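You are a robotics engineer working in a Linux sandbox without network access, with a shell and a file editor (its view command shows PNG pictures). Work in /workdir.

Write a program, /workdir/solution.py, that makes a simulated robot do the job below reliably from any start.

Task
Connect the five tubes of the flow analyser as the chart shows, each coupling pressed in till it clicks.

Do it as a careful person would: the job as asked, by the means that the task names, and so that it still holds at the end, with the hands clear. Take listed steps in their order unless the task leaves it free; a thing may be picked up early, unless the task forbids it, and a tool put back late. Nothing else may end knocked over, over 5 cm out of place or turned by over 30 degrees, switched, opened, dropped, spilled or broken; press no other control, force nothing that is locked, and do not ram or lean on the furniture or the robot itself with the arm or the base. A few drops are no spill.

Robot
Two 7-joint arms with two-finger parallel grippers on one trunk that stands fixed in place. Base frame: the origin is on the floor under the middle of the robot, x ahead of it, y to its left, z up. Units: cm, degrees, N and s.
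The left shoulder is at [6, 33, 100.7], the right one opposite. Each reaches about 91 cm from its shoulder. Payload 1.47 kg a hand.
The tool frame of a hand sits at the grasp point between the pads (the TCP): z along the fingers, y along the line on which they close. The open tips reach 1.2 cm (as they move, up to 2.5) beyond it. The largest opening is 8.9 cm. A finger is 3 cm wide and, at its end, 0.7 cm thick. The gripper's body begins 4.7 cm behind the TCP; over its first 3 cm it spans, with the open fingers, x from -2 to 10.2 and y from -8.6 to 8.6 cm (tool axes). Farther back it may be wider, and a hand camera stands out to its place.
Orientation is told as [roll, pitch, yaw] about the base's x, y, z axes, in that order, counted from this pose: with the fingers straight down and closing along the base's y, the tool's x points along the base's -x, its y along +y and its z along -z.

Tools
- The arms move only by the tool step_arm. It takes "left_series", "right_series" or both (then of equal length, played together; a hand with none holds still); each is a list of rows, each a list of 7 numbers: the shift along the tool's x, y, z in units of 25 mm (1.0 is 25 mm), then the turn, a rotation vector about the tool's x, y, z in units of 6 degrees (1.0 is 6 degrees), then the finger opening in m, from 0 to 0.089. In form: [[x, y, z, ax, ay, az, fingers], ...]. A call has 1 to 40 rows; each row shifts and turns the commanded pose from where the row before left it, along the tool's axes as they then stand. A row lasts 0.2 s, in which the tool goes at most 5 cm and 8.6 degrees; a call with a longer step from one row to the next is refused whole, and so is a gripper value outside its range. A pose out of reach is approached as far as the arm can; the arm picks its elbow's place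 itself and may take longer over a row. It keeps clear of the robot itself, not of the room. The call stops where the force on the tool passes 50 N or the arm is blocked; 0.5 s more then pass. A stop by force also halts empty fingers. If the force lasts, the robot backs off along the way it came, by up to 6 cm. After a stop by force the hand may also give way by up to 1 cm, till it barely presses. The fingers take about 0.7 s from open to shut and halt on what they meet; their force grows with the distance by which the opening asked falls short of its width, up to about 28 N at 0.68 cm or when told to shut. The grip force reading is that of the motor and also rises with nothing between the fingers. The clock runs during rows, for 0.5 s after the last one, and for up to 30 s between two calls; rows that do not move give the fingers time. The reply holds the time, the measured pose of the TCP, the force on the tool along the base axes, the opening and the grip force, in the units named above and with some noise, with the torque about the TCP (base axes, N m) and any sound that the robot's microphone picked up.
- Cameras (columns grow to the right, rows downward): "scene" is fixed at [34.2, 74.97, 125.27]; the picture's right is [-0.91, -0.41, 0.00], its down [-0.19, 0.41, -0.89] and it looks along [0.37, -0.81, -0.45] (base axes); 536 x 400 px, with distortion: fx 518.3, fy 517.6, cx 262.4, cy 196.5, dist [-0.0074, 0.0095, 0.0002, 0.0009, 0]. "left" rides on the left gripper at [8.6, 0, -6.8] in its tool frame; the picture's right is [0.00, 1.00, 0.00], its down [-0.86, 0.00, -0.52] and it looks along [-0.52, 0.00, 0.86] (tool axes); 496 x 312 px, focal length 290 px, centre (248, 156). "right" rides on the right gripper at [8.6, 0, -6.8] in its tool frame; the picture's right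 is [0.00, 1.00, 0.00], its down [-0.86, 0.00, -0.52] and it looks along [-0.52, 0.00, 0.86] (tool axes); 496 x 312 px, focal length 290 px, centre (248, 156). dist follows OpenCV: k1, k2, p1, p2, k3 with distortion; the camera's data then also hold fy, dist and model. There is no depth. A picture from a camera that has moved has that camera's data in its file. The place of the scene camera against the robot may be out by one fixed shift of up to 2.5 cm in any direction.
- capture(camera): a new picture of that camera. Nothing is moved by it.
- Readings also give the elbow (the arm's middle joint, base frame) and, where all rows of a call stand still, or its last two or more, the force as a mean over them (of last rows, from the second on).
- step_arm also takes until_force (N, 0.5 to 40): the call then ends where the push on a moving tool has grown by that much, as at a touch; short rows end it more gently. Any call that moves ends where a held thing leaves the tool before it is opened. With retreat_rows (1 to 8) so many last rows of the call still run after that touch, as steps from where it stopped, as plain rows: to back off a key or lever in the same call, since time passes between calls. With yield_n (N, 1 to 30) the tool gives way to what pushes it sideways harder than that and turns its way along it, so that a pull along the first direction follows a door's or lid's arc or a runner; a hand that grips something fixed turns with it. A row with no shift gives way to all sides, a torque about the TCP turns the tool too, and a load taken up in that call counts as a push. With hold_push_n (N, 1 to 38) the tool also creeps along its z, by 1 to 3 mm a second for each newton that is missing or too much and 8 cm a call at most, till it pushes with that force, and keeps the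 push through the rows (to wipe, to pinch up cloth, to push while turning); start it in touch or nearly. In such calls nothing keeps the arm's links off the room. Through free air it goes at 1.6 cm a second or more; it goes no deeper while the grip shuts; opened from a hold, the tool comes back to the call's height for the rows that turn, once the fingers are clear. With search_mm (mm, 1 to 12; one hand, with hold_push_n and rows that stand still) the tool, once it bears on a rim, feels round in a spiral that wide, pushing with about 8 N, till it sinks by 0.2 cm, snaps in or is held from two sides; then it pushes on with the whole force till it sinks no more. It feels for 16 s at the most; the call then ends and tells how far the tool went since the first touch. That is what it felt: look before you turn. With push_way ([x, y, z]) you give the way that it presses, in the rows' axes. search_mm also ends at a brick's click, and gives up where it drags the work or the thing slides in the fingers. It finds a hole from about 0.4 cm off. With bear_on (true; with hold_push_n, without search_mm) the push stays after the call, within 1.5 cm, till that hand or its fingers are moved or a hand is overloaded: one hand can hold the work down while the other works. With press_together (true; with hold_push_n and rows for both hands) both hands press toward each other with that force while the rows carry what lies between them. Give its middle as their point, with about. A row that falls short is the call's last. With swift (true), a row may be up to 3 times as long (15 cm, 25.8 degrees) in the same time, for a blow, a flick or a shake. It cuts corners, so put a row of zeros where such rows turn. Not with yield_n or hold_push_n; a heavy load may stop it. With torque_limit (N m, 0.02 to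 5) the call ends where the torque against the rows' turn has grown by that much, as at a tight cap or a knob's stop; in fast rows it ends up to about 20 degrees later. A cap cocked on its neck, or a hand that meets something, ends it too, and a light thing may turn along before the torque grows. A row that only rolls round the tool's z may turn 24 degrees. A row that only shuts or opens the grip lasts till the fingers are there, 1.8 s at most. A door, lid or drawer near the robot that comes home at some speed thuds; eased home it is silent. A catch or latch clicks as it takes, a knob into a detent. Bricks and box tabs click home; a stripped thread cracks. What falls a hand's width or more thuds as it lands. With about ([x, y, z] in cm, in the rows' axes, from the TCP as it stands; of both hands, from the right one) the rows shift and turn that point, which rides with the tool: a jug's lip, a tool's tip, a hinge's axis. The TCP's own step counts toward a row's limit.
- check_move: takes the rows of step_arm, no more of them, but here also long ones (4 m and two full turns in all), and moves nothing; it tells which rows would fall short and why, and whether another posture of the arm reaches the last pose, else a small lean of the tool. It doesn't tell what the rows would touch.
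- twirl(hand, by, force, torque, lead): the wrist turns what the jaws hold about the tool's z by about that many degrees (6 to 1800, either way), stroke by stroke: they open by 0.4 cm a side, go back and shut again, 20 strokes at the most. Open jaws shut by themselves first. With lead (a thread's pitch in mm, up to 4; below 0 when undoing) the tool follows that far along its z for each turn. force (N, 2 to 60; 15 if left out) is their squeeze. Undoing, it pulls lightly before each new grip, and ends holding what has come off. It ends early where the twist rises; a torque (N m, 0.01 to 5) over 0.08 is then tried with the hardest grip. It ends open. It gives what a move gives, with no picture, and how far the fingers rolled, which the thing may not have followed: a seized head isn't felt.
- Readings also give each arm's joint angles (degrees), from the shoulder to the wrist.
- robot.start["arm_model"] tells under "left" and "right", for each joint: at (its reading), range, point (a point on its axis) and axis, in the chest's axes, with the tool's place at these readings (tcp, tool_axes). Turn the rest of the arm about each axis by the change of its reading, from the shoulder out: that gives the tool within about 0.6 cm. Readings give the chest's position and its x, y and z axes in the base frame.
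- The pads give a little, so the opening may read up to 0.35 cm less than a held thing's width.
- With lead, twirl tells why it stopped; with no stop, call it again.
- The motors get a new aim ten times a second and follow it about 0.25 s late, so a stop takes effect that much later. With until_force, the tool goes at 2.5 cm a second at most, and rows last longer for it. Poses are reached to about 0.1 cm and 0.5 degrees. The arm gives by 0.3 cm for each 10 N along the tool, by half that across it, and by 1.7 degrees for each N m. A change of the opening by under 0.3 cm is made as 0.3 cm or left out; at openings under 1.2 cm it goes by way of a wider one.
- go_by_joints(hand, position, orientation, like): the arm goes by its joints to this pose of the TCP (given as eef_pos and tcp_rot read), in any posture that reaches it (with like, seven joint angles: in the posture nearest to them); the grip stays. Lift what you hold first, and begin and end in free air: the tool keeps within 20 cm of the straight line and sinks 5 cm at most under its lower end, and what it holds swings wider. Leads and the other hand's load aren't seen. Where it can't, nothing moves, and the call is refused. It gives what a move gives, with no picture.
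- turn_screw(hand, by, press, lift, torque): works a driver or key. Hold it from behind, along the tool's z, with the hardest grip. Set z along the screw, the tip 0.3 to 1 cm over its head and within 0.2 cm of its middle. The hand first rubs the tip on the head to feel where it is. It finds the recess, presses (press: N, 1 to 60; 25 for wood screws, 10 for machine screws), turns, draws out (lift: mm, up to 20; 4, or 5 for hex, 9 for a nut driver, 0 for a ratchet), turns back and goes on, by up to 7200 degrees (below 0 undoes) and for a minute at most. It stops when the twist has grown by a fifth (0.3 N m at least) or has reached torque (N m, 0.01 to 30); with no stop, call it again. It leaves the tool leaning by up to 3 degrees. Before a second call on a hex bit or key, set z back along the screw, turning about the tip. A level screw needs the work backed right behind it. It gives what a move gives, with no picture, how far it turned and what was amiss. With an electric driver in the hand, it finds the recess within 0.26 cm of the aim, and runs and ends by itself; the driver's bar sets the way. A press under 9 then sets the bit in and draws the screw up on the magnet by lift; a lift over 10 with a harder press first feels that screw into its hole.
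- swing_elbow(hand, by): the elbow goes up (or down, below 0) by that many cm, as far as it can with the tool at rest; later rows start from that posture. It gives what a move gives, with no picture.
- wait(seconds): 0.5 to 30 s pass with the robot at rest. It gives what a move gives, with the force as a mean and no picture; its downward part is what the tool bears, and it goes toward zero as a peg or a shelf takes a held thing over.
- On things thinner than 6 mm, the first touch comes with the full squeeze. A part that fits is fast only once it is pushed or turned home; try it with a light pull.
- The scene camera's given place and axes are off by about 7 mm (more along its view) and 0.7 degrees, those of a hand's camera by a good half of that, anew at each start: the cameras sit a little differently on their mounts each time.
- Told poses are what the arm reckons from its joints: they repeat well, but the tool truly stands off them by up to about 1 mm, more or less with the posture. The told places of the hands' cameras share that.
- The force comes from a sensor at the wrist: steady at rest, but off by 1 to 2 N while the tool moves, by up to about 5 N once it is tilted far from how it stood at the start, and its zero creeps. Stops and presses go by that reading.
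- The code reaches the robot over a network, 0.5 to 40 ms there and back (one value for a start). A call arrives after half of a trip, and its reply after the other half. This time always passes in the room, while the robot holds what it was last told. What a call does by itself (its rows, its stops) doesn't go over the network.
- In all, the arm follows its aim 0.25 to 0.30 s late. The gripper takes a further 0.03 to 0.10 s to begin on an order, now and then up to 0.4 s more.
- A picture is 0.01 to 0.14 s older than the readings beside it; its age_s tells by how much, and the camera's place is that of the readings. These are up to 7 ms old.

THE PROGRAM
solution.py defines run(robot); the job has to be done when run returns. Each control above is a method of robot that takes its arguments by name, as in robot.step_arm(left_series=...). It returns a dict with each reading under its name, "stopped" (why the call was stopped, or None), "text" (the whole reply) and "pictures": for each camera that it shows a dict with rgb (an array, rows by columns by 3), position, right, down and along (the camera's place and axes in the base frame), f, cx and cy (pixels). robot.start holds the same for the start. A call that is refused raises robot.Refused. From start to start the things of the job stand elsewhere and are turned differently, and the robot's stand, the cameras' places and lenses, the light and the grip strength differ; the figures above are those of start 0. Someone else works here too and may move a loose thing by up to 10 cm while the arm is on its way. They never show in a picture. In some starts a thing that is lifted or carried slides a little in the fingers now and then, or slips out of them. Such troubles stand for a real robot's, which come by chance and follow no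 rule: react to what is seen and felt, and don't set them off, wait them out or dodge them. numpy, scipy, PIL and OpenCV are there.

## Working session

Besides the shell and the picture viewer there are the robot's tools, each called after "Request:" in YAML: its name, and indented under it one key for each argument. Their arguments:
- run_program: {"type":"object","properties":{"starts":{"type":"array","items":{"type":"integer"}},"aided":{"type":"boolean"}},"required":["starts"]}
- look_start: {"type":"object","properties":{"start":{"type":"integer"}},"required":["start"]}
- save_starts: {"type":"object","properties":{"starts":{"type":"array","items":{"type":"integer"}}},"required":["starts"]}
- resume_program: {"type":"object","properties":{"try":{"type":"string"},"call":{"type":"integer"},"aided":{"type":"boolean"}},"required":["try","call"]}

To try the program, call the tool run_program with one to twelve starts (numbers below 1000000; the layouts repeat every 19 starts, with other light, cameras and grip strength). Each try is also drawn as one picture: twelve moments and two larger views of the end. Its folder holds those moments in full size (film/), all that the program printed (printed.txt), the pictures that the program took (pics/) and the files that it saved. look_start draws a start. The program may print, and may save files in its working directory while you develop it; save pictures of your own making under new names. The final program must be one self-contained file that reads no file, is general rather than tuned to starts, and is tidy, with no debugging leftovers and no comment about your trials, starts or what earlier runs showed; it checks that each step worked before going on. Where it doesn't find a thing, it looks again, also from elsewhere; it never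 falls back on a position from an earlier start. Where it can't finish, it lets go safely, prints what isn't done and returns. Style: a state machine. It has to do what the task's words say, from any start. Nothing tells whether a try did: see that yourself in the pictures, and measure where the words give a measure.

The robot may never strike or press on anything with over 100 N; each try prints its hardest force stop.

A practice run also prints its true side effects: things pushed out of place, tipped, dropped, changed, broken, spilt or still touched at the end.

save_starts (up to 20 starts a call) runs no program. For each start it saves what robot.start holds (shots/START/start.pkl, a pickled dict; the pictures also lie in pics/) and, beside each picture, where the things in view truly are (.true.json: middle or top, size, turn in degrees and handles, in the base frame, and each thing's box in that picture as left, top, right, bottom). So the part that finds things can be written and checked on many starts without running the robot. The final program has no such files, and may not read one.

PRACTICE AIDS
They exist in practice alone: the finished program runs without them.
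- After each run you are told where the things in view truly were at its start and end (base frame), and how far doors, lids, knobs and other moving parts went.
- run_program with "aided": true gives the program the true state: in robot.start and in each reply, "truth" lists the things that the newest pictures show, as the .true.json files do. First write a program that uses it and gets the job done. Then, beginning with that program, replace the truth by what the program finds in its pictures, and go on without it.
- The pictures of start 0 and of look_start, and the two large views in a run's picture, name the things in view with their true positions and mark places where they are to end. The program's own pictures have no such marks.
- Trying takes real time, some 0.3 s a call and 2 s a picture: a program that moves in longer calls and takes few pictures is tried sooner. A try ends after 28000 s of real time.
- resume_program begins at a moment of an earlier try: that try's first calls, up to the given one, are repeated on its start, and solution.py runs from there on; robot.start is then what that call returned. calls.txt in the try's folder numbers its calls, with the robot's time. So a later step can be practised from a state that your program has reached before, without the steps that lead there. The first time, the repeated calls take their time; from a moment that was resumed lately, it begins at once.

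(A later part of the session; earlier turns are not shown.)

```bash
cd /workdir; sed -n 1,430p src/60_job.py
```

```text
# ---------------------------------------------------------------- the job

class Job:
    """The state machine. Each state is a method that does one step, checks it, and gives the next state."""

    # Eyes and targets on the analyser's left side, measured from the middle of its ports.
    SURVEY = [((2, 10, 39), (5, 18, -5)), ((14, 20, 34), (9, 22, -5)),
              ((8, 36, 34), (7, 25, -5)), ((-7, 27, 35), (1, 23, -5))]
    FRONT_SURVEY = [((-11, 20, 31), (-8, 18, -5)), ((-7, 6, 32), (-8, 10, -5))]
    CLOSE_LOOK = (2, 4, 27), (0, 3, 0)
    CHART_LOOK = (5, 5, 33), (26, 3, 1)
    STAND_OFF, HOVER, CLEAR_HEIGHT, SCREEN_HEIGHT, TETHER, SWEEP = 13.0, 4.0, 12.0, 46.0, 21.0, 1.1
    WIDE_GAPE, NARROW_GAPE = 4.2, 2.3
    # In fingers that slant far from its axis, a coupling turns while it is pressed in.
    SLANT_COST = (-0.45, 0.15, 0.55, 0.75, 0.85, 1.05), (0.8, 0, 0, 0.3, 3, 5)
    GUARD, HARD_TAKE, MOST_SETBACKS = 7.0, 15.0, 16

    def __init__(self, robot):
        self.rig = Rig(robot)
        self.random = self.rig.random
        self.analyser = self.chart = self.hold = self.load = None
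        self.seated, self.tubes, self.tried_points = {}, {}, []
        self.first_views, self.views, self.grips, self.rounds = [], [], [], 0
        self.coupling = self.far_end = self.lifted = self.rider = None
        self.tried_grips, self.tried_ways, self.given_up = [], [], []
        self.spare_end, self.look_further = False, True
        self.screenings = self.setbacks = 0

    def run(self):
        state = self.find_analyser
        while state:
            try:
                state = state()
            except (Setback, self.rig.robot.Refused, ValueError, IndexError) as setback:
                print(f"Setback: {setback}.")
                self.setbacks += 1
                state = self.recover

    # ---- what is known

    def port(self, number):
        return self.analyser.to_base(PORTS[number])

    def open_ports(self, colour):
        return [number for number in self.chart[colour] if number not in self.seated]

    def port_of(self, colour, hand):
        """The number of that port of this colour which is on the hand's side."""
        return max(self.chart[colour], key=lambda number: SIDE[hand] * PORTS[number, 1])

    def seated_middle(self, number):
        return self.port(number) + (TIP_OFFSET - SEATED_DEPTH) * UP

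    def note_seated(self, number, colour):
        self.seated[number] = colour
        self.rig.room.put(f"port {number}", (-0.7, -0.7, -BODY_HALF), (0.7, 0.7, BODY_HALF), self.seated_middle(number))

    def note_open(self, number):
        del self.seated[number], self.rig.room.boxes[f"port {number}"]

    def note_loose_things(self):
        """Tells the rig of the plugged tubes' loops and of the tube that a hand has."""
        balls = [np.zeros((0, 4))]
        balls += [np.insert(tube.points[::4], 3, 0.5, axis=1) for c, tube in self.tubes.items() if not self.open_ports(c)]
        self.rig.loops = np.vstack(balls)
        if self.hold:
            tool = self.rig.pose(self.hold.hand)
            plugged = [self.seated_middle(n) for n in self.chart[self.hold.colour] if n in self.seated]
            for end in self.hold.ends:
                known = [self.coupling[0]] if self.coupling and end is self.hold.ends[0] else plugged
                bottom, radius = (known[0], 2.5) if known else (self.hold.hanging(tool, end), 4.0)
                balls.append(string_of_balls(self.hold.joint(tool, end), bottom, radius))
        self.rig.loose = np.vstack(balls)

    def look(self, hand, eye, target, scatter=3.0):
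        """A view by this hand from a place on its own side of the analyser, or None."""
        eye, target = self.analyser.to_base(np.array([eye, target]) * [1, SIDE[hand], 1])
        self.rig.shut(hand)
        view = self.rig.look_from(hand, eye, target, scatter)
        if view is None:
            self.rig.park(OTHER[hand])
            view = self.rig.look_from(hand, eye, target, 2 * scatter)
        return view

    def look_at_port(self, number):
        """Close views of this port by the hand on its side."""
        hand, views = hand_for(number), []
        self.rig.park(OTHER[hand])
        for _ in range(3):
            views += filter(None, [self.rig.look_round(hand, self.seated_middle(number), 20, views)])
        return views

    # ---- states: looking

    def find_analyser(self):
        rig = self.rig
        rig.room.put("table", (45, -100, 0), (200, 100, 88))
        rig.fingers("left", 0)
        for y in (10, 0, 20, -8, 28):
            view = rig.look_from("left", np.array([63.0, y, 119]), np.array([67.0, y - 10, 78]))
            self.analyser = view and find_analyser(view)
            if self.analyser:
                self.analyser.furnish(rig.room)
                put_chart(rig.room, self.analyser.to_base((23, 0, 7.5)), self.analyser.turn)
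                self.first_views = [view]
                return self.calibrate
        print("Not done: the analyser can't be found, so no tube is connected.")
        return None

    def calibrate(self):
        for hand in HANDS[::-1]:
            self.first_views += filter(None, [self.look(hand, *self.CLOSE_LOOK), self.look(hand, *self.SURVEY[0])])
        self.analyser.calibrate(self.first_views)
        self.analyser.furnish(self.rig.room)
        return self.read_chart

    def read_chart(self):
        readings = []
        for attempt in range(8):
            view = self.look(HANDS[attempt % 2], *self.CHART_LOOK, scatter=2.0 + attempt)
            readings += filter(None, [view and read_chart(view)])
            if len(readings) > 1 and readings[-1][0] == readings[-2][0]:
                self.chart, middle, turn = readings[-1]
                put_chart(self.rig.room, middle, turn)
                return self.survey
        print("Not done: the chart can't be read, so no tube is connected.")
        return None

    def survey(self):
        """Looks over the whole table: traces the tubes, and sees whether the plugged couplings are still in."""
        places = self.SURVEY + self.FRONT_SURVEY * self.look_further
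        views = [view for hand in HANDS for place in places if (view := self.look(hand, *place))]
        self.look_further = False
        if self.first_views:
            self.analyser.calibrate(self.first_views + views)
            self.analyser.furnish(self.rig.room)
            self.first_views = []
        low, high = self.analyser.middle + [(-22, -52, TABLE_LEVEL + 0.1), (34, 52, 13)]
        self.tubes = {colour: Tube(views, colour, self.rig.room, low, high) for colour in COLOURS}
        self.note_loose_things()
        for number, colour in list(self.seated.items()):
            top = self.port(number) + 2.2 * UP
            if not shows_coupling(views, colour, top) and not shows_coupling(views + self.look_at_port(number), colour, top):
                self.note_open(number)
        if len(self.seated) == len(PORTS):
            return self.finish
        return self.unplug if any(len(self.open_ports(colour)) == 1 for colour in COLOURS) else self.pinch

    # ---- states: picking a tube up

    def burden(self, tube):
        """A cost for doing this tube now: high if others are in its way, low if it is in theirs."""
        cost = 0.0
        for other in self.tubes.values():
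            if other is not tube and self.open_ports(other.colour):
                cost += min(12, np.interp(tube.rises_over(other), [-0.3, 0.3], [8, 1]).sum())
                cost += 12 * any(other.distance(self.port(number)) < 1.6 for number in self.chart[tube.colour])
        u, v, _ = self.analyser.to_local(tube.course).T
        return cost - 6 * min(1, np.mean((u > -3) & (np.abs(v) < 21)) * 4)

    def pinch_options(self, tube):
        """The pinches on this tube that an arm can make: cost, hand, posture at the stand-off, pinch."""
        rig = self.rig
        clutter = np.vstack([other.balls() for other in self.tubes.values() if other is not tube])
        found = [pinch for spot in tube.spots() for pinch in pinches(spot, clutter, rig.room, rig.arms.values())]
        for pinch in found:
            pinch.cost += 3 * sum(norm(pinch.spot.point - point) < 1.5 for point in self.tried_points)
        found = sorted(found, key=lambda pinch: pinch.cost)[:500]
        if not found:
            return []
        poses = tuple(np.array(part) for part in zip(*(pinch.pose for pinch in found)))
        costs, options = np.array([pinch.cost for pinch in found]), []
        for hand in HANDS:
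            arm = rig.arms[hand]
            q, index = arm.postures(*poses)
            if not len(q):
                continue
            back, made = arm.follow(q, backed(pick(poses, index), self.STAND_OFF), 2)
            gap = np.minimum(rig.link_gap(hand, q), rig.room_gaps(hand, back[:, -1], self.NARROW_GAPE).min(axis=1))
            cost = costs[index] + 4 * np.maximum(arm.strain(q), arm.strain(back[:, -1])) + np.maximum(0, 4 - gap)
            best = [i for i in np.argsort(cost) if made[i] and gap[i] > 2 and Arm.plain(back[i, -1])][:4]
            options += [(cost[i], hand, back[i, -1], found[index[i]]) for i in best]
        return options

    def pinch(self):
        """Takes the next tube between the finger tips of one hand."""
        rig, options = self.rig, []
        tubes = [(self.burden(tube), tube) for colour, tube in self.tubes.items() if self.open_ports(colour) and len(tube.course)]
        for burden, tube in sorted(tubes, key=lambda pair: pair[0]):
            if not options or burden + 1 < min(option[0] for option in options):
                options += [(burden + cost, *rest) for cost, *rest in self.pinch_options(tube)]
        for _, hand, posture, pinch in sorted(options, key=lambda option: option[0])[:6]:
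            rig.park(OTHER[hand])
            rig.fingers(hand, pinch.spot.opening)
            if rig.travel(hand, posture):
                break
        else:
            raise Setback("no loose tube is seen where a hand can take it")
        self.tried_points.append(pinch.spot.point)
        try:
            self.close_on(hand, pinch)
        except Setback:
            rig.let_go(hand, pinch.spot.opening)
            raise
        self.hold, self.far_end = pinch.hold(hand), pinch.spot.far_end
        self.spare_end = len(self.hold.ends) > 1
        return self.lift

    def close_on(self, hand, pinch):
        rig, colour = self.rig, pinch.spot.colour
        if not rig.glide({hand: backed(pinch.pose, 6)}):
            raise Setback(f"the {hand} hand doesn't get over the {colour} tube")
        offset = pinch.offset(rig.look(hand))
        if offset is None:
            raise Setback(f"the {colour} tube is no longer where it was seen")
        pose = pinch.pose[0] + offset, pinch.pose[1]
        if not rig.glide({hand: backed(pose, 1.0)}, step=0.6, until_force=4):
            raise Setback(f"the {hand} hand met something over the {colour} tube")
        if not rig.glide({hand: backed(pose, -0.35 * pinch.shallow)}, step=0.15, until_force=2.5):
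            rig.glide({hand: backed(rig.pose(hand), 0.05)})
        rig.fingers(hand, 0)
        if not 0.15 < rig.width(hand) < pinch.spot.widest:
            raise Setback(f"the {hand} hand closed on nothing, or on more than the {colour} tube")

    def unplug(self):
        """Takes a tube that has only one end plugged by that end, and draws it out to begin anew."""
        rig = self.rig
        number, colour = next((n, c) for n, c in self.seated.items() if self.open_ports(c))
        hand, middle = hand_for(number), self.seated_middle(number)
        (_, frame), _ = oriented(self.look_at_port(number), colour, (middle, frame_from(-UP, X)))
        slants, turns = self.random.uniform(-0.45, 1.0, 120), np.pi * self.random.integers(2, size=120)
        grips = grip_pose(upright(self.port(number), -SEATED_DEPTH, np.full(120, bearing(frame[:, 0]))), slants, turns)
        rig.fingers(hand, self.NARROW_GAPE + 0.4)
        self.note_open(number)
        choice = rig.line_up(hand, grips, self.STAND_OFF, lambda q, index: self.seat_cost(hand, q) + np.abs(slants[index] - 0.4))
        self.note_seated(number, colour)
        if choice is None:
            raise Setback(f"the {hand} hand has no way to the coupling in port {number + 1}")
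        pos, frame = pick(grips, choice)
        rig.glide({hand: backed((pos, frame), 6)}, until_force=self.GUARD)
        if rig.glide({hand: (pos + self.analyser.offset(rig.look(hand)), frame)}, step=0.6, until_force=4):
            rig.fingers(hand, 0)
        if not 1.3 < rig.width(hand) < 1.65:
            rig.let_go(hand, self.NARROW_GAPE + 0.4)
            raise Setback(f"the {hand} hand doesn't get hold of the coupling in port {number + 1}")
        pos, frame = rig.pose(hand)
        self.hold = Load(hand, colour, (pos, frame), (middle, frame @ about(Y, -slants[choice]) @ about(UP, turns[choice]))).hold()
        self.note_open(number)
        rig.glide({hand: (pos + 2.5 * UP, frame)}, step=0.3, until_force=30)
        self.far_end, self.spare_end = middle, False
        return self.lift

    # ---- states: letting a tube hang

    def holding_poses(self, hold, places, most_tilt=1.0):
        """Poses of the holding hand, rolled and leaning at random, that hold the tube at these places; and their rolls."""
        count, arm, (_, frame) = len(places), self.rig.arms[hold.hand], self.rig.pose(hold.hand)
        tilt = self.random.uniform(0, most_tilt, (count, 1))
        fingers = np.sin(tilt) * heading(bearing(places - arm.shoulder) + self.random.normal(0, 0.5, count)) - np.cos(tilt) * UP
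        rolls = arm.roll_sense * (self.random.uniform(arm.low[6], arm.high[6], count) - self.rig.joints(hold.hand)[0, 6])
        frames = tipping(frame[:, 2], fingers) @ frame @ about(UP, rolls)
        return (places - apply(frames, hold.point), frames), rolls

    def exchange_places(self, hold, count):
        """Places, drawn at random, from which the tube may hang between the arms."""
        height = Hold.SAG * hold.longest + self.CLEAR_HEIGHT
        return self.analyser.to_base(self.random.uniform((-9, -22, height - 6), (8, 22, height + 10), (count, 3)))

    def exposure(self, hold, tools, first=None):
        """A cost for holding the tube at these poses: low if its ends hang over the analyser, clear of the plugged tubes
        and near the port of the free hand, and don't leave the hand upward. first is where the first end hangs, if known.
        """
        places = [hold.hanging(tools, end) for end in hold.ends]
        u, v, w = np.moveaxis(self.analyser.to_local(np.array(places if first is None else [first, *places[1:]])), -1, 0)
        aim = 0.6 * PORTS[self.port_of(hold.colour, OTHER[hold.hand]), 1]
        cost = 0.1 * np.abs(u) + 0.4 * np.maximum(0, np.abs(u) - 4) + 0.5 * np.maximum(0, self.CLEAR_HEIGHT - w)
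        way, length = hold.ends[0]
        toppling = np.interp(apply(tools[1], way)[..., 2], [-0.2, 0.4, 0.75, 1], [0, 0.7, 4, 10]) * np.interp(length, [8, 16], [0, 1])
        return cost.sum(axis=0) + 0.06 * np.abs(v[0] - aim) + toppling

    def check_hold(self):
        if self.rig.width(self.hold.hand) < (1.2 if self.hold.load else 0.12):
            raise Setback(f"the {self.hold.colour} tube slipped out of the {self.hold.hand} hand")

    def move_hold(self, goal, roll, hanging=True):
        """Moves the holding hand: smoothly if the tube hangs free, and else slowly, feeling for whatever holds it back."""
        hand, manner = self.hold.hand, {"step": 2.6, "eased": True} if hanging else {"until_force": self.GUARD}
        arrived = self.rig.glide({hand: goal}, {hand: roll}, **manner)
        self.check_hold()
        if not arrived:
            raise Setback(f"the {self.hold.colour} tube, or the arm that holds it, was held back")

    def lift(self):
        """Peels the tube off what it lies on."""
        rig, hold = self.rig, self.hold
        self.move_hold(backed(rig.pose(hold.hand), 4), 0.0, hanging=False)
        peak = 0.5 * (hold.place(rig.pose(hold.hand)) + self.far_end)
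        peak[2] = self.analyser.middle[2] + Hold.SAG * hold.longest + self.CLEAR_HEIGHT
        shifts = self.random.normal(0, 1, (600, 3)) * self.random.uniform(0, 12, (600, 1)) * [1, 1, 0.5]
        poses, rolls = self.holding_poses(hold, peak + shifts)
        _, cost = rig.glides(hold.hand, poses, rolls, count=10)
        cost += 0.3 * norm(shifts) + 0.6 * np.maximum(0, -shifts[:, 2]) + np.abs(rolls)
        cost += 0.6 * np.maximum(0, -3 - self.analyser.to_local(peak + shifts)[:, 0])
        if cost.min() == np.inf:
            raise Setback(f"the {hold.hand} hand can't lift the {hold.colour} tube")
        self.move_hold(pick(poses, cost.argmin()), rolls[cost.argmin()], hanging=False)
        others = [tube for colour, tube in self.tubes.items() if colour != hold.colour and self.open_ports(colour)]
        self.screenings = 0
        return self.screen if any(tube.gap(self.tubes[hold.colour].course) < 7 for tube in others) else self.dangle

    def trace_lifted(self, views):
        """Traces the lifted tube in these views, and any other loose one that hangs on it: its rider."""
        low, high = self.hold.place(self.rig.pose(self.hold.hand)) + [(-16, -16, 0), (16, 16, 8)]
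        low[2] = self.analyser.middle[2] + 7
        tubes = {colour: Tube(views, colour, self.rig.room, low, high) for colour in COLOURS if self.open_ports(colour)}
        self.lifted = tubes.pop(self.hold.colour)
        self.rider = next((tube for tube in tubes.values() if len(tube.points) > 12), None)

    def screen(self):
        """Holds the tube high up beside the analyser, and looks whether it has brought another one along."""
        rig, hold, hand = self.rig, self.hold, OTHER[self.hold.hand]
        aside = np.clip(self.analyser.to_local(hold.place(rig.pose(hold.hand)))[1], -21, 21)
        if not self.convey(hold, (-1, aside, self.SCREEN_HEIGHT)) and rig.state["stopped"]:
            raise Setback(f"the {hold.colour} tube was held back")
        self.check_hold()
        self.coupling, self.screenings, place = None, self.screenings + 1, hold.place(rig.pose(hold.hand))
        self.note_loose_things()
        rig.loose = np.vstack([rig.loose, string_of_balls(place, place - (place[2] - self.analyser.middle[2]) * UP, 9)])
        rig.shut(hand)
        views = []
        for _ in range(3):
            views += filter(None, [rig.look_round(hand, place - Hold.SAG * hold.longest * UP, 31, views)])
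        self.trace_lifted([rig.look(hold.hand), *views])
        if self.rider:
            return self.part
        rig.park(hand)
        return self.dangle

    def catch_rider(self, hand):
        """Closes the free hand on a strand of the rider. Tells whether it has one."""
        rig, count = self.rig, 400
        points, dip = self.random.choice(self.rider.points, count), self.random.uniform(0.1, 0.8, (count, 1))
        ways = heading(bearing(points - rig.arms[hand].shoulder) + self.random.normal(0, 0.5, count))
        frames = frame_from(np.cos(dip) * ways - np.sin(dip) * UP, UP) @ about(UP, self.random.normal(0, 0.25, count))
        poses = points - frames[:, :, 2], frames
        shunned = np.vstack([self.lifted.points, self.lifted.body_points, self.rider.body_points])
        costs = 8 * np.maximum(0, 1.5 - finger_gap(seen_from(poses, shunned), 3.0).min(axis=1, initial=9)) - 0.1 * points[:, 2]
        costs += 0.15 * np.abs((finger_gap(seen_from(poses, self.rider.points), 3.0) < 0.3).sum(axis=1) - 12)

        def rate(q, index):
            gap = rig.gaps(hand, q)[:, :-1].min(axis=1)
            return np.where(gap > 2, costs[index] + 4 * rig.arms[hand].strain(q) + np.maximum(0, 5 - gap), np.inf)

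        rig.loose = np.vstack([rig.loops, self.lifted.balls()[::3], self.rider.balls()[::3]]) + [0, 0, 0, 1]
        rig.fingers(hand, 3.0)
        choice = rig.line_up(hand, poses, self.STAND_OFF, rate)
        if choice is not None and rig.glide({hand: pick(poses, choice)}, step=0.6, until_force=5):
            rig.fingers(hand, 0)
        return 0.15 < rig.width(hand) < 0.9

    def part(self):
        """The free hand draws the rider off the lifted tube, and lays it down on its own side."""
        rig, hold, hand = self.rig, self.hold, OTHER[self.hold.hand]
        if self.screenings > 5:
            raise Setback(f"the {self.rider.colour} tube doesn't come off the {hold.colour} one")
        if not self.catch_rider(hand):
            rig.let_go(hand, 3.0, self.STAND_OFF)
            return self.screen
        rider = Hold(hand, self.rider.colour, UP, [(X, TUBE_LENGTH - 4)])
        together = [(each, self.analyser.to_local(each.place(rig.pose(each.hand)))) for each in (rider, hold)]
        self.convey(hold, (-1, -30 * SIDE[hand], 44))
        if self.convey(rider, (1, 28 * SIDE[hand], 37)):
            self.lay_down(rider)
        else:
            for each, place in together:
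                self.convey(each, place)
        rig.empty(hand)
        self.check_hold()
        self.note_loose_things()
        rig.park(hand)
        return self.screen

    def dangling(self, hold, alone=True):
        """A move that lets the tube hang well between the arms: its postures, its goal and its roll. None if there is none."""
        poses, rolls = self.holding_poses(hold, self.exchange_places(hold, 4000), 1.15)
        rough = self.exposure(hold, poses) + 0.3 * np.abs(rolls) + 2 * poses[1][:, 2, 2]
        best = np.argsort(rough + self.rig.arms[hold.hand].awkwardness(*poses))[:500]
        way, cost = self.rig.glides(hold.hand, pick(poses, best), rolls[best], count=10, alone=alone)
        cost += rough[best] + 0.4 * np.abs(way[:, -1, 6])
        choice = best[cost.argmin()]
        return (way[cost.argmin()], pick(poses, choice), rolls[choice]) if cost.min() < np.inf else None

    def dangle(self):
        """Brings the tube, hanging, to where both hands can work on it."""
        plan = self.dangling(self.hold)
        if plan is None:
            raise Setback(f"the {self.hold.hand} hand can't bring the {self.hold.colour} tube over the analyser")
        self.move_hold(*plan[1:])
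        self.coupling, self.rounds, self.tried_grips, self.given_up = None, 0, [], []
        return self.inspect

    # ---- states: taking a hanging coupling

    def inspect(self):
        """Both hands look at the hanging coupling that is to be taken next."""
        rig, hold, hand = self.rig, self.hold, OTHER[self.hold.hand]
        self.note_loose_things()
        rig.shut(hand)
        tool, fresh = rig.pose(hold.hand), self.coupling is None
        guess = target = hold.hanging(tool, hold.ends[0]) if fresh else self.coupling[0]
        leeway = 8 + 0.45 * hold.ends[0][1]
        span, far = np.minimum(leeway, [16, 16, 22]), 25 + 0.27 * hold.ends[0][1]
        self.views, found = [], None
        for attempt, rise in enumerate((0, 7, -7, 12, 0, 0)):
            self.views += filter(None, [rig.look_round(hand, target, far if fresh and not found else 21, self.views)])
            if attempt == 0:
                continue
            if attempt == 1:
                self.views.insert(0, rig.look(hold.hand))
            if attempt == 3:
                del self.views[1:2]  # The coupling may still have been swinging in the first view.
            seen = find_couplings(self.views, hold.colour, guess - span, guess + span)
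            seen = [f for f in seen if norm(f[0][0] - hold.place(tool)) > 3.3 and norm(f[0][0] - guess) < leeway]
            seen = [f for f in seen if all(norm(f[0][0] - place) > 2.5 for place in self.given_up)]
            found = min(seen, key=lambda f: norm(f[0][0] - guess) - 6 * f[2], default=None)
            coupling, sureness, support = found or ((guess + rise * UP, None), 0, 0)
            target = coupling[0]
            if support > (2.4 if attempt < 5 else 1.9) and (attempt > 3 or sureness > 1) and attempt > fresh:
```

```bash
cd /workdir; sed -n 431,842p src/60_job.py
```

```text
                if fresh:
                    hold.ends.sort(key=lambda end: norm(hold.hanging(tool, end) - target))
                self.coupling, self.given_up = coupling, []
                return self.trace
        self.check_hold()
        if self.spare_end:
            return self.change_ends
        raise Setback(f"no {hold.colour} coupling is seen hanging from the {hold.hand} hand")

    def trace(self):
        """Traces the tube round the hanging coupling, so that the hand can keep clear of it."""
        self.trace_lifted(self.views)
        return self.screen if self.rider and self.screenings < 4 else self.present

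    def strand(self, nearest, farthest):
        """The traced points of the lifted tube within these distances of the hanging coupling, but for those in the hand."""
        points = self.lifted.points
        distance, held = norm(points - self.coupling[0]), self.hold.place(self.rig.pose(self.hold.hand))
        return points[(distance > nearest) & (distance < farthest) & (norm(points - held) > 2)]

    def change_ends(self):
        """Turns to the other end of a pinched tube."""
        self.hold.ends.reverse()
        self.given_up = [self.coupling[0]] if self.coupling else []
        self.coupling, self.rounds, self.tried_grips, self.spare_end = None, 0, [], False
        return self.inspect

    def seat_cost(self, hand, q):
        """A cost for each posture in which the hand seats a coupling and leaves it; infinite without room for that."""
        rig, arm = self.rig, self.rig.arms[hand]
        back, made = arm.follow(q, backed(arm.forward(q)[:2], 6), 2)
        gap, back_gap = (rig.room_gaps(hand, posture, self.NARROW_GAPE).min(axis=1) for posture in (q, back[:, -1]))
        link_gap = np.minimum(rig.link_gap(hand, q), rig.link_gap(hand, back[:, -1]))
        cost = 4 * arm.strain(q) + 4 * np.maximum(0, 0.5 - gap) + np.maximum(0, 4 - link_gap)
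        cost += np.interp(q[:, 5], [-0.3, 0.35], [2, 0]) + np.interp(q[:, 3], [0.75, 1.2], [7, 0])
        return np.where(made & (gap > 0.1) & (back_gap > 1) & (link_gap > 1.8), cost, np.inf)

    def spigot_cost(self, number, ways):
        """A cost for seating a coupling with its spigot heading these ways: high if the tube leaves over an open port."""
        near = [other - number for other in range(len(PORTS)) if other not in self.seated and 0 < abs(other - number) < 3]
        cost = np.sin(ways) ** 2 + 1.2 * (1 - np.cos(ways))
        return cost + sum(4 / step ** 2 * np.maximum(0, -np.sign(step) * np.sin(ways)) ** 6 for step in near)

    def grip_cost(self, slants, turns):
        """A cost for each grip on the hanging coupling: high if its tube gets into the fingers, or if one like it has failed."""
        gaps = finger_gap(seen_from(grip_pose(self.coupling, slants, turns), self.strand(2.6, 8)), self.WIDE_GAPE)
        cost = np.interp(np.sort(np.insert(gaps, [0, 0], 9, axis=1))[:, 1], [-0.5, 0.2, 1.2], [10, 3, 0])
        return cost + sum(3 * np.exp(-8 * (slants - slant) ** 2) * (np.cos(turns - turn) > 0) for slant, turn in self.tried_grips)

    def seatings(self):
        """The grips with which the free hand can serve its port: slants, turns, ways of the spigot, and costs."""
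        hand, count = OTHER[self.hold.hand], 24
        number = self.port_of(self.hold.colour, hand)
        slants, ways = np.meshgrid(np.linspace(-0.45, 1.05, 16), np.arange(count) * 2 * np.pi / count, indexing="ij")
        seats = grip_pose(upright(self.port(number), -SEATED_DEPTH, ways.ravel()), slants.ravel(), 0.0)
        q, index = self.rig.arms[hand].postures(*seats)
        cost = np.full(ways.size, np.inf)
        if len(q):
            np.minimum.at(cost, index, self.seat_cost(hand, q))
        cost = cost.reshape(ways.shape) + np.interp(slants, *self.SLANT_COST)
        turns, slants = np.repeat([0, np.pi], len(cost)), np.tile(slants[:, 0], 2)
        cost = np.vstack([cost, np.roll(cost, count // 2, axis=1)]) + self.spigot_cost(number, ways[0])
        cost += self.grip_cost(slants, turns)[:, None]
        fit = np.flatnonzero(cost.min(axis=1) < cost.min() + 7)
        if not len(fit):
            raise Setback(f"the {hand} hand has no room at port {number + 1}")
        return np.column_stack([slants, turns, ways[0, cost.argmin(axis=1)], cost.min(axis=1)])[fit]

    def takes(self, couplings, holder, seatings, strand):
        """For each hanging coupling, posture of the holding arm and seating, ways to take it clear of this strand.

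        Gives their costs, and for each the index of its coupling, the posture that it begins in, the slant and the turn.
        """
        rig, hold, hand = self.rig, self.hold, OTHER[self.hold.hand]
        arm, (slants, turns, ways, cost) = rig.arms[hand], seatings.T
        skews = np.clip(self.random.normal(0, 0.12, len(turns)), -0.25, 0.25)
        grips = grip_pose(couplings, slants, turns + skews)
        q, index = arm.postures(*grips)
        if not len(q):
            return np.array([np.inf]), [0], q, slants, turns
        cost = (cost + 2 * np.abs(skews) + 0.4 * arm.awkwardness(*grips))[index]
        slants, turns, ways, couplings = slants[index], (turns + skews)[index], ways[index], pick(couplings, index)
        back, out = arm.follow(q, backed(pick(grips, index), self.STAND_OFF), 2)
        way = np.concatenate([q[:, None], back, arm.plainer(back[:, -1])[:, None]], axis=1)
        cost += 4 * arm.strain(way).max(axis=1) + np.abs(way[:, -1] - way[:, -2]).max(axis=1)

        tools = pick(rig.arms[hold.hand].forward(holder), index)
        spigots = couplings[0] + 2.5 * couplings[1][:, :, 0]
        tube = np.concatenate([np.linspace(spigots, hold.joint(tools, hold.ends[0]), 10, axis=1), hold.strands(tools)[:, 10:]], axis=1)
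        centres, radii = rig.balls(hold.hand, holder)
        room, apart, untouched = np.min([[rig.room.gaps(*balls).min(axis=1), gap_between(balls, (centres[index], radii)),
                                          np.minimum(gap_between(balls, (tube, np.zeros(tube.shape[1]))), rig.loops_gap(balls))]
                                         for k in range(4) for balls in [rig.balls(hand, way[:, k], self.WIDE_GAPE)]], axis=0)
        cost += np.maximum(0, 4 - room) + np.maximum(0, 4 - apart) + 2 * np.maximum(0, 1.5 - untouched)
        for points in tube[:, 10:], strand:
            ahead = finger_gap(seen_from(pick(grips, index), points), self.WIDE_GAPE).min(axis=1, initial=9)
            cost += np.interp(ahead, [-1, 1.5], [5, 0])
        if hold.load:
            hover = grip_pose(upright(self.port(self.port_of(hold.colour, hand)), self.HOVER, ways), slants, turns)
            forth, over = arm.follow(q, hover, 6, arm.rolls_to(q, hover[1]))
            cost += np.where(over, 0.4 * np.abs(forth[:, -1] - q).max(axis=1), 4)
        cost[~(out & Arm.plain(way[:, -1]) & (room > 1.6) & (apart > 1.6))] = np.inf
        return cost, index, way[:, -1], slants, turns

    def presentation(self, seatings):
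        """The best move of the holding hand that lets the other take the coupling: cost, goal, roll, coupling's pose."""
        rig, hold, hand, count = self.rig, self.hold, OTHER[self.hold.hand], 20000
        tool, seatings, length = rig.pose(hold.hand), self.random.choice(seatings, count), hold.ends[0][1]
        poses, rolls = self.holding_poses(hold, self.exchange_places(hold, count), np.interp(length, [8, 16], [1.4, 1.15]))
        hung = hold.swung(self.coupling, tool, poses)
        costs = self.exposure(hold, poses, hung[0]) + 0.2 * np.abs(rolls) + 0.04 * norm(poses[0] - tool[0])
        costs += np.interp(length, [8, 16], [0.6, 2.5]) * norm(poses[1][:, 2] - tool[1][2])
        grips = grip_pose(hung, seatings[:, 0], seatings[:, 1])
        rough = costs + seatings[:, 3] + rig.arms[hold.hand].awkwardness(*poses) + rig.arms[hand].awkwardness(*backed(grips, 6))
        rough += np.interp(norm(backed(poses, 20)[0] - backed(grips, 20)[0]), [15, 27], [12, 0])
        fit = np.argsort(rough)[:600]
        way, cost = rig.glides(hold.hand, pick(poses, fit), rolls[fit], count=10, alone=False)
        best = np.argsort(cost + rough[fit])[:300]
        fit, way, cost = fit[best], way[best], cost[best] + costs[fit[best]]
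        taking, index, *_ = self.takes(pick(hung, fit), way[:, -1], seatings[fit], np.zeros((0, 3)))
        total = taking + cost[index]
        choice = fit[index[total.argmin()]]
        return total.min(), pick(poses, choice), rolls[choice], pick(hung, choice)

    def present(self):
        """Leaves the coupling as it hangs if the free hand can take it well, and else turns and moves it."""
        rig, hold, count = self.rig, self.hold, 150
        self.check_hold()
        self.rounds += 1
        seatings = self.seatings()
        copies = np.tile(self.coupling[0], (count, 1)), np.tile(self.coupling[1], (count, 1, 1))
        cost, _, postures, slants, turns = self.takes(copies, rig.joints(hold.hand, count), self.random.choice(seatings, count),
                                                      self.strand(8, 25))
        stay = cost.min() + self.exposure(hold, rig.pose(hold.hand), self.coupling[0])
        self.grips = [(postures[i], slants[i], turns[i]) for i in np.argsort(cost)[:5] if cost[i] < np.inf]
        if stay < 4 + 2.5 * self.rounds and self.rounds < 7:
            return self.take
        move, goal, roll, coupling = self.presentation(seatings) if self.rounds < 6 else (np.inf,) * 4
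        if self.spare_end and (min(stay, move) > self.HARD_TAKE or self.rounds > 3):
            return self.change_ends
        if stay < move + 2 and self.rounds < 7:
            return self.take
        if move == np.inf:
            raise Setback(f"the {hold.colour} coupling can't be brought where it can be taken")
        self.make_way(goal, roll)
        self.move_hold(goal, roll)
        self.coupling = coupling
        return self.inspect

    def make_way(self, goal, roll):
        """Parks the free hand if it is near the way that the holding hand or its tube will go."""
        rig, hold = self.rig, self.hold
        way, _ = rig.arms[hold.hand].follow(rig.joints(hold.hand), goal, 10, roll)
        other, tube = rig.balls(OTHER[hold.hand]), hold.strands(rig.arms[hold.hand].forward(way[0]))
        gaps = gap_between(rig.balls(hold.hand, way[0]), other), gap_between((tube, np.full(tube.shape[1], 3.0)), other)
        if np.min(gaps) < 4:
            rig.park(OTHER[hold.hand])
        if rig.glides(hold.hand, pick(goal, None), roll, count=10)[1][0] == np.inf:
            raise Setback(f"the {hold.hand} hand has no room to turn the {hold.colour} tube")

    def take(self):
        """The free hand takes the hanging coupling by its top end."""
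        rig, hold, hand = self.rig, self.hold, OTHER[self.hold.hand]
        self.note_loose_things()
        rig.fingers(hand, self.WIDE_GAPE)
        grip = next((grip for posture, *grip in self.grips if rig.travel(hand, posture)), None)
        if grip is None:
            self.rounds += 1
            return self.inspect
        self.tried_grips.append(grip)
        planned = self.coupling
        if not rig.glide({hand: backed(grip_pose(planned, *grip), self.STAND_OFF)}):
            return self.try_again
        for distance, manner in ((5.0, {"step": 1.6}), (0.0, {"step": 1.0, "until_force": 5})):
            self.views.append(rig.look(hand))
            coupling, shares = fit_body(self.views, hold.colour, self.coupling, [0.7, 0.7, 0.7, 0.2, 0.2], slack=6.0)
            turned, _ = oriented(self.views, hold.colour, coupling)
            if shares[-1] < 0.45 or norm(turn_between(planned[1], turned[1])) > 0.85:
                return self.try_again
            self.coupling = between(coupling, turned, 0.5)
            if not rig.glide({hand: backed(grip_pose(self.coupling, *grip), distance)}, **manner):
                return self.try_again
        rig.fingers(hand, 0)
        if not 1.3 < rig.width(hand) < 1.65:
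            return self.try_again
        self.load, self.coupling, self.rounds = Load(hand, hold.colour, rig.pose(hand), self.coupling), None, 0
        return self.carry if hold.load else self.hand_over

    def try_again(self):
        """Draws back from a coupling that wasn't taken well, to look at it afresh."""
        self.rig.let_go(OTHER[self.hold.hand], self.WIDE_GAPE)
        self.check_hold()
        self.coupling = None
        self.rounds += 1
        return self.inspect

    def escort(self, way, anchor, tether):
        """A move of the holding hand that keeps it near the anchor while the other arm goes this way: cost, goal, roll."""
        rig, hold, count = self.rig, self.hold, 900
        rise = self.random.uniform(-0.1, 1.3, (count, 1))
        ways = np.cos(rise) * heading(self.random.uniform(-np.pi, np.pi, count)) + np.sin(rise) * UP
        places = anchor + ways * tether * self.random.uniform(0.7, 1.0, (count, 1))
        poses, rolls = self.holding_poses(hold, places)
        mine, cost = rig.glides(hold.hand, poses, rolls, len(way), alone=False)
        others = [rig.balls(self.load.hand, q[None], self.NARROW_GAPE) for q in way]
        apart = np.min([gap_between(rig.balls(hold.hand, q), other) for q, other in zip(mine.swapaxes(0, 1), others)], axis=0)
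        tube = np.linspace(anchor, places, 12, axis=1)[:, 3:]
        cost += 1.5 * np.maximum(0, 5 - apart) + np.maximum(0, 2 - gap_between((tube, np.zeros(9)), others[-1]))
        cost += 0.6 * np.abs(rolls) + 0.3 * np.maximum(0, -8 - self.analyser.to_local(places)[:, 0])
        loaded = rig.arms[self.load.hand].forward(np.vstack([rig.joints(self.load.hand), way]))[:2]
        holding = rig.arms[hold.hand].forward(np.insert(mine, 0, rig.joints(hold.hand), axis=1))[:2]
        cost += snagging(loaded, hold.place(holding)) + snagging(holding, self.load.hold().place(loaded))
        cost[apart < 1.2] = np.inf
        return cost.min(), pick(poses, cost.argmin()), rolls[cost.argmin()]

    def move_both(self, goals, rolls):
        """Moves the loaded hand and the one that has the tube's other end, slowly; and back, if something holds them."""
        rig, hand, shares = self.rig, self.load.hand, np.linspace(0, 1, 30)
        starts = {h: rig.pose(h) for h in goals}
        arrived = rig.glide(goals, rolls, until_force=self.GUARD + 2)
        if rig.state["stopped"]:
            pos, frame = rig.pose(hand)
            way = [between(starts[hand], goals[hand], share, rolls[hand]) for share in shares]
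            share = shares[np.argmin([norm(pose[0] - pos) + 10 * norm(turn_between(pose[1], frame)) for pose in way])]
            rig.glide(starts, {h: -share * roll for h, roll in rolls.items()}, until_force=2 * self.GUARD)
        self.check_load()
        return arrived

    def check_load(self):
        if self.rig.width(self.load.hand) < 1.2:
            raise Setback(f"the {self.load.colour} coupling slipped out of the {self.load.hand} hand")

    def hand_over(self):
        """The pinching hand lets go, so that the tube hangs from the coupling that was taken; a low one is raised first."""
        rig, old, new = self.rig, self.hold, self.load.hold()
        tether = norm(old.place(rig.pose(old.hand)) - new.place(rig.pose(new.hand))) - 4.5
        if tether > 8 and (plan := self.dangling(new, alone=False)):
            way, goal, roll = plan
            cost, aside, twist = self.escort(way, new.place(goal), tether)
            if cost < np.inf:
                self.move_both({new.hand: goal, old.hand: aside}, {new.hand: roll, old.hand: twist})
        self.hold, self.load, self.spare_end = new, None, False
        rig.let_go(old.hand, 2.5)
        self.note_loose_things()
        rig.park(old.hand)
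        return self.dangle

    # ---- states: plugging

    def approaches(self, start, ways):
        """Straight moves from the postures start that bring the load over its port, with its spigot heading these ways.

        Gives their goals, their rolls, the postures on the way and down into the port, and their costs.
        """
        rig, load, hand = self.rig, self.load, self.load.hand
        number = self.port_of(load.colour, hand)
        above, seats = (load.tool(upright(self.port(number), height, ways)) for height in (self.HOVER, -SEATED_DEPTH))
        rolls = rig.arms[hand].rolls_to(start, above[1])
        way, cost = rig.glides(hand, above, rolls, count=10, alone=not self.hold, start=start)
        down, made = rig.arms[hand].follow(way[:, -1], seats, 1)
        cost += self.seat_cost(hand, down[:, 0]) + self.spigot_cost(number, ways) + 0.3 * np.abs(rolls)
        return above, rolls, np.concatenate([way, down], axis=1), np.where(made, cost, np.inf)

    def carry(self):
        """Brings the coupling upright over its port, while the other hand, if it has the other end, keeps near."""
        rig, hand, ways = self.rig, self.load.hand, np.linspace(-np.pi, np.pi, 48, endpoint=False)
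        above, twists, way, cost = self.approaches(rig.joints(hand, len(ways)), ways)
        cost += sum(5 * np.maximum(0, np.cos(ways - tried)) for tried in self.tried_ways)
        port, plans = self.seated_middle(self.port_of(self.load.colour, hand)), []
        while len(plans) < 7 and cost.min() + 2 < min((plan[0] for plan in plans), default=np.inf):
            i = cost.argmin()
            goals, rolls, total = {hand: pick(above, i)}, {hand: twists[i]}, cost[i]
            if self.hold:
                extra, goals[self.hold.hand], rolls[self.hold.hand] = self.escort(way[i], port, self.TETHER)
                total += extra
            plans.append((total, ways[i], goals, rolls))
            cost[np.cos(ways - ways[i]) > 0.93] = np.inf
        total, chosen, goals, rolls = min(plans, key=lambda plan: plan[0], default=(np.inf,) * 4)
        if total == np.inf:
            return self.ease
        if self.move_both(goals, rolls) if self.hold else rig.glide(goals, rolls, step=1.6, turn=0.1, eased=True):
            self.check_load()
            self.tried_ways = []
            return self.plug
        self.tried_ways.append(chosen)
        if len(self.tried_ways) > 3:
            raise Setback(f"the {hand} hand is held back on every way to its port")
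        return self.carry if self.hold else self.ease

    def ease(self):
        """Brings the arms that have the tube into easier postures, from which there is a way to the port."""
        rig, own = self.rig, self.load.hold()
        self.rounds += 1
        if self.rounds > 4:
            raise Setback(f"the {own.hand} hand has no way to port {self.port_of(own.colour, own.hand) + 1}")
        rig.loose = rig.loops
        for hold, other in [(self.hold, own), (own, self.hold)] if self.hold else [(own, None)]:
            hand, arm, place = hold.hand, rig.arms[hold.hand], hold.place(rig.pose(hold.hand))
            anchor = other.place(rig.pose(other.hand)) if other else self.seated_middle(self.port_of(own.colour, OTHER[hand]))
            leash, places = max(self.TETHER + 2, norm(place - anchor)), place + self.random.normal(0, 6, (1200, 3))
            places = places[norm(places - anchor) < leash - 2][:300]
            q, index = arm.postures(*self.holding_poses(hold, places, 0.9)[0])
            cost = 4 * arm.strain(q) + 0.3 * np.abs(q[:, 4:7:2]).sum(axis=1) + norm(q - rig.joints(hand))
            if hold is own:
                cost += np.minimum(20, self.approaches(q, self.random.uniform(-np.pi, np.pi, len(q)))[3])
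            fit = np.flatnonzero((rig.gaps(hand, q).min(axis=1) > rig.MARGIN) & Arm.plain(q))
            any(rig.travel(hand, q[i], anchor, leash + 1) for i in fit[np.argsort(cost[fit])][:8])
        self.check_load()
        return self.carry

    def touch_down(self, place, way, depth):
        """Lowers the load's pin at this place till it touches, or is this deep. Tells whether it came near freely."""
        rig, load = self.rig, self.load
        near, low = (pick(load.tool(upright(place, height, way)), 0) for height in (0.9, -depth))
        free = rig.glide({load.hand: near}, step=0.6, until_force=5)
        if free:
            rig.glide({load.hand: low}, step=0.25, until_force=3)
        return free

    def clear_port(self, port, way, loops):
        """Runs the pin round the port, just over the panel, to push aside any tube that lies there."""
        rig, hand = self.rig, self.load.hand
        start = max(self.random.uniform(-np.pi, np.pi, 6),
                    key=lambda angle: min([1.5] + [loop.distance(port + self.SWEEP * heading(angle)) for loop in loops]))
        circle = self.SWEEP * heading(start + np.linspace(0, 2.7 * np.pi, 24))
        if self.touch_down(port + circle[0], way, 0.4):
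            pos, frame = rig.pose(hand)
            rig.play({hand: [(pos, frame)] + [(pos + 0.08 * UP + point - circle[0], frame) for point in circle]}, until_force=5)

    def plug(self):
        """Sets the pin on the port, feels it in, and presses till it clicks."""
        rig, load, hand = self.rig, self.load, self.load.hand
        number = self.port_of(load.colour, hand)
        loops = [tube for colour, tube in self.tubes.items() if not self.open_ports(colour)]
        for attempt in range(5):
            view = rig.look(hand)
            load.measure(view, self.random, pressed=attempt > 0)
            port = self.port(number) + self.analyser.offset(view)
            way = bearing(load.coupling(view.tool)[1][None, :, 0])
            if attempt or any(loop.distance(port) < 1.15 for loop in loops):
                self.clear_port(port, way, loops)
            if self.touch_down(port, way, SEATED_DEPTH):
                clicked = rig.heard("snap")
                rig.still_rows(hand, 6, hold_push_n=37, push_way=(-UP @ rig.pose(hand)[1]).tolist(), search_mm=6 + attempt,
                               about=load.middle.tolist())
                if clicked or rig.heard("snap"):
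                    self.note_seated(number, load.colour)
                    return self.leave
            self.check_load()
            pos, frame = rig.pose(hand)
            rig.glide({hand: (pos + 3 * UP, frame)}, step=0.3, until_force=20)
        raise Setback(f"the {load.colour} coupling doesn't click into port {number + 1}")

    def leave(self):
        """Lets the plugged coupling go; and makes room for the other hand, if that has one still."""
        rig, hand = self.rig, self.load.hand
        self.load = None
        rig.fingers(hand, self.NARROW_GAPE)
        rig.glide({hand: backed(rig.pose(hand), 3)}, step=0.8, until_force=5)
        rig.let_go(hand, self.NARROW_GAPE, 12)
        if not self.hold:
            return self.survey
        self.check_hold()
        self.note_loose_things()
        rig.park(hand)
        self.load, self.hold, self.rounds = self.hold.load, None, 0
        return self.carry

    # ---- states: ending, well or badly

    def convey(self, hold, place):
        """Moves the holding hand near this place by the analyser, feeling its way. Tells whether it got there."""
        rig, hand, count = self.rig, hold.hand, 600
        shifts = self.random.normal(0, 1, (count, 3)) * self.random.uniform(0, 9, (count, 1))
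        poses, rolls = self.holding_poses(hold, self.analyser.to_base(place + shifts))
        cost = rig.glides(hand, poses, rolls)[1] + 0.6 * norm(shifts) + 0.7 * np.abs(rolls)
        best = cost.argmin()
        return cost[best] < np.inf and rig.glide({hand: pick(poses, best)}, {hand: rolls[best]}, until_force=self.GUARD)

    def lay_down(self, hold):
        """Lays the tube on the hand's own side of the table, from front to back; or lowers it where it is held back."""
        lane, height = 36 * SIDE[hold.hand], self.analyser.to_local(hold.place(self.rig.pose(hold.hand)))[2]
        length = Hold.SAG * hold.longest
        places = (1, lane, max(height, length) + 4), (1, lane, length - 4), (19, lane, -2.5)
        if len(self.open_ports(hold.colour)) < 2 or not all(self.convey(hold, place) for place in places):
            u, v, _ = self.analyser.to_local(hold.place(self.rig.pose(hold.hand)))
            self.convey(hold, (max(u, 3), v, -2.5))

    def recover(self):
        """Puts down whatever is held, and takes stock afresh."""
        rig, holds = self.rig, [hold for hold in (self.load and self.load.hold(), self.hold) if hold]
        self.load = self.hold = self.coupling = None
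        self.tried_ways, self.look_further = [], True
        last = next((hold for hold in holds[::-1] if rig.width(hold.hand) > 0.12), None)
        for hold in sorted(holds, key=lambda hold: hold is last):
            if hold is last:
                self.lay_down(hold)
            rig.empty(hold.hand)
        if self.setbacks > self.MOST_SETBACKS + 2:
            return None
        return self.finish if self.setbacks > self.MOST_SETBACKS else self.survey if self.chart else self.find_analyser

    def finish(self):
        undone = [c for c in COLOURS if not self.chart or self.open_ports(c)]
        print(f"Not done: tubes not fully connected: {', '.join(undone)}." if undone else "All five tubes are connected.")
        for hand in HANDS:
            self.rig.park(hand)
        return None


def run(robot):
    Job(robot).run()
```

Request:
run_program:
  starts: [115,117,119]
  aided: true

```text
start 115: the program ran to its end; ended at 1306 s after 636 calls; force stops 0; side effects: none; picture: runs/027_start115/film.png
truly, at the start (base frame, cm): red tube middle [69.8, 25.2, 75.1]; red coupling middle [56.0, 26.3, 73.8], turned 159.0 degrees; red coupling middle [80.7, 24.0, 73.8], turned 77.0 degrees; yellow tube middle [82.1, 28.5, 74.4]; yellow coupling middle [80.0, 18.8, 73.7], turned 82.0 degrees; yellow coupling middle [91.1, 29.9, 73.8], turned 76.0 degrees; blue tube middle [70.4, 27.7, 75.4]; blue coupling middle [64.0, 33.6, 73.7], turned 26.0 degrees; blue coupling middle [70.5, 33.3, 73.7], turned 18.0 degrees; green tube middle [70.1, -27.2, 75.0]; green coupling middle [57.9, -25.6, 73.8], turned 127.0 degrees; orange tube middle [69.9, -23.9, 74.5]; orange coupling middle [55.5, -32.3, 73.8], turned -123.0 degrees
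truly, at the end (base frame, cm): red tube middle [61.6, 13.5, 79.5]; red coupling middle [62.6, 6.6, 78.9], turned 101.0 degrees; red coupling middle [62.6, 18.6, 79.0], turned 117.0 degrees; yellow tube middle [59.4, 6.2, 78.8]; yellow coupling middle [62.5, 2.3, 79.0], turned 40.0 degrees; yellow coupling middle [62.4, 14.2, 79.0], turned 12.0 degrees; blue tube middle [57.0, 8.3, 80.5]; blue coupling middle [62.3, 10.8, 79.0], turned 177.0 degrees; blue coupling middle [62.3, -1.2, 79.0], turned 178.0 degrees; green tube middle [57.7, -4.8, 76.3]; green coupling middle [62.1, -9.7, 79.0], turned -57.0 degrees; green coupling middle [62.0, -5.4, 79.0], turned -104.0 degrees; orange tube middle [59.4, -11.6, 77.6]; orange coupling middle [62.4, -17.8, 79.0], turned 23.0 degrees; orange coupling middle [62.2, -13.2, 79.0], turned -164.0 degrees
seated 10 setbacks 0 t 1306

start 117: the program ran to its end; ended at 1299 s after 628 calls; force stops 0; side effects: none; picture: runs/027_start117/film.png
truly, at the start (base frame, cm): red tube middle [71.1, 14.9, 76.3]; red coupling middle [59.9, 19.3, 73.7], turned -87.0 degrees; red coupling middle [79.3, 15.1, 73.7], turned -88.0 degrees; yellow tube middle [81.8, 8.5, 73.5]; yellow coupling middle [85.5, 19.5, 73.9], turned -173.0 degrees; blue tube middle [71.8, 24.7, 75.2]; blue coupling middle [65.0, 28.0, 73.7], turned -18.0 degrees; blue coupling middle [68.9, 29.4, 73.7], turned -134.0 degrees; green tube middle [51.7, -19.7, 73.9]; green coupling middle [54.0, -13.2, 73.7], turned -76.0 degrees; green coupling middle [54.9, -22.5, 73.7], turned 51.0 degrees; orange tube middle [83.7, -36.4, 75.6]; orange coupling middle [74.8, -39.7, 73.7], turned 32.0 degrees; orange coupling middle [79.7,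 -39.4, 73.8], turned -124.0 degrees
truly, at the end (base frame, cm): red tube middle [59.9, 10.8, 78.4]; red coupling middle [62.1, 1.3, 79.0], turned -52.0 degrees; red coupling middle [62.5, 13.7, 79.0], turned 126.0 degrees; yellow tube middle [60.4, 2.3, 79.2]; yellow coupling middle [62.6, -2.4, 79.0], turned 109.0 degrees; yellow coupling middle [62.4, 9.8, 79.0], turned 168.0 degrees; blue tube middle [63.3, -1.2, 80.0]; blue coupling middle [62.6, -6.6, 79.0], turned 70.0 degrees; blue coupling middle [62.0, 5.4, 79.0], turned -82.0 degrees; green tube middle [63.9, -12.9, 81.9]; green coupling middle [62.6, -14.4, 79.0], turned 113.0 degrees; green coupling middle [62.1, -10.4, 79.0], turned -120.0 degrees; orange tube middle [66.2, -22.9, 79.4]; orange coupling middle [62.1, -22.6, 79.0], turned -64.0 degrees; orange coupling middle [62.5, -18.7, 78.9], turned 41.0 degrees
seated 10 setbacks 0 t 1299

start 119: the program ran to its end; ended at 1357 s after 623 calls; force stops 0; side effects: none; picture: runs/027_start119/film.png
truly, at the start (base frame, cm): red tube middle [76.7, 20.2, 74.4]; red coupling middle [88.3, 24.4, 73.7], turned -108.0 degrees; red coupling middle [64.8, 13.5, 74.0], turned -75.0 degrees; yellow tube middle [75.3, 19.2, 74.5]; yellow coupling middle [74.5, 25.0, 73.8], turned -21.0 degrees; yellow coupling middle [79.3, 22.9, 73.8], turned -41.0 degrees; blue tube middle [67.2, 28.5, 75.3]; blue coupling middle [65.5, 24.9, 73.8], turned -46.0 degrees; blue coupling middle [69.2, 24.8, 73.8], turned 20.0 degrees; green tube middle [69.6, -19.9, 78.0]; green coupling middle [56.9, -17.9, 73.9], turned 119.0 degrees; green coupling middle [82.2, -25.6, 73.8], turned -64.0 degrees; orange tube middle [72.6, -49.9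, 73.6]; orange coupling middle [78.1, -44.8, 73.8], turned 118.0 degrees
truly, at the end (base frame, cm): red tube middle [59.8, 2.6, 82.2]; red coupling middle [62.6, -3.4, 79.0], turned 118.0 degrees; red coupling middle [62.0, 8.4, 79.0], turned -71.0 degrees; yellow tube middle [67.0, -5.0, 78.9]; yellow coupling middle [62.6, -7.6, 79.0], turned 73.0 degrees; yellow coupling middle [62.5, 4.3, 79.0], turned 41.0 degrees; blue tube middle [69.8, -6.6, 79.8]; blue coupling middle [62.6, 0.4, 79.0], turned 81.0 degrees; blue coupling middle [62.5, -11.7, 79.0], turned 46.0 degrees; green tube middle [61.9, -13.0, 78.0]; green coupling middle [62.0, -15.4, 79.0], turned -115.0 degrees; green coupling middle [62.6, -19.5, 79.0], turned 85.0 degrees; orange tube middle [68.7, -28.9, 81.3]; orange coupling middle [62.4, -23.8, 79.0], turned 16.0 degrees; orange coupling middle [62.6, -27.4, 78.9], turned 106.0 degrees
seated 10 setbacks 0 t 1357
```

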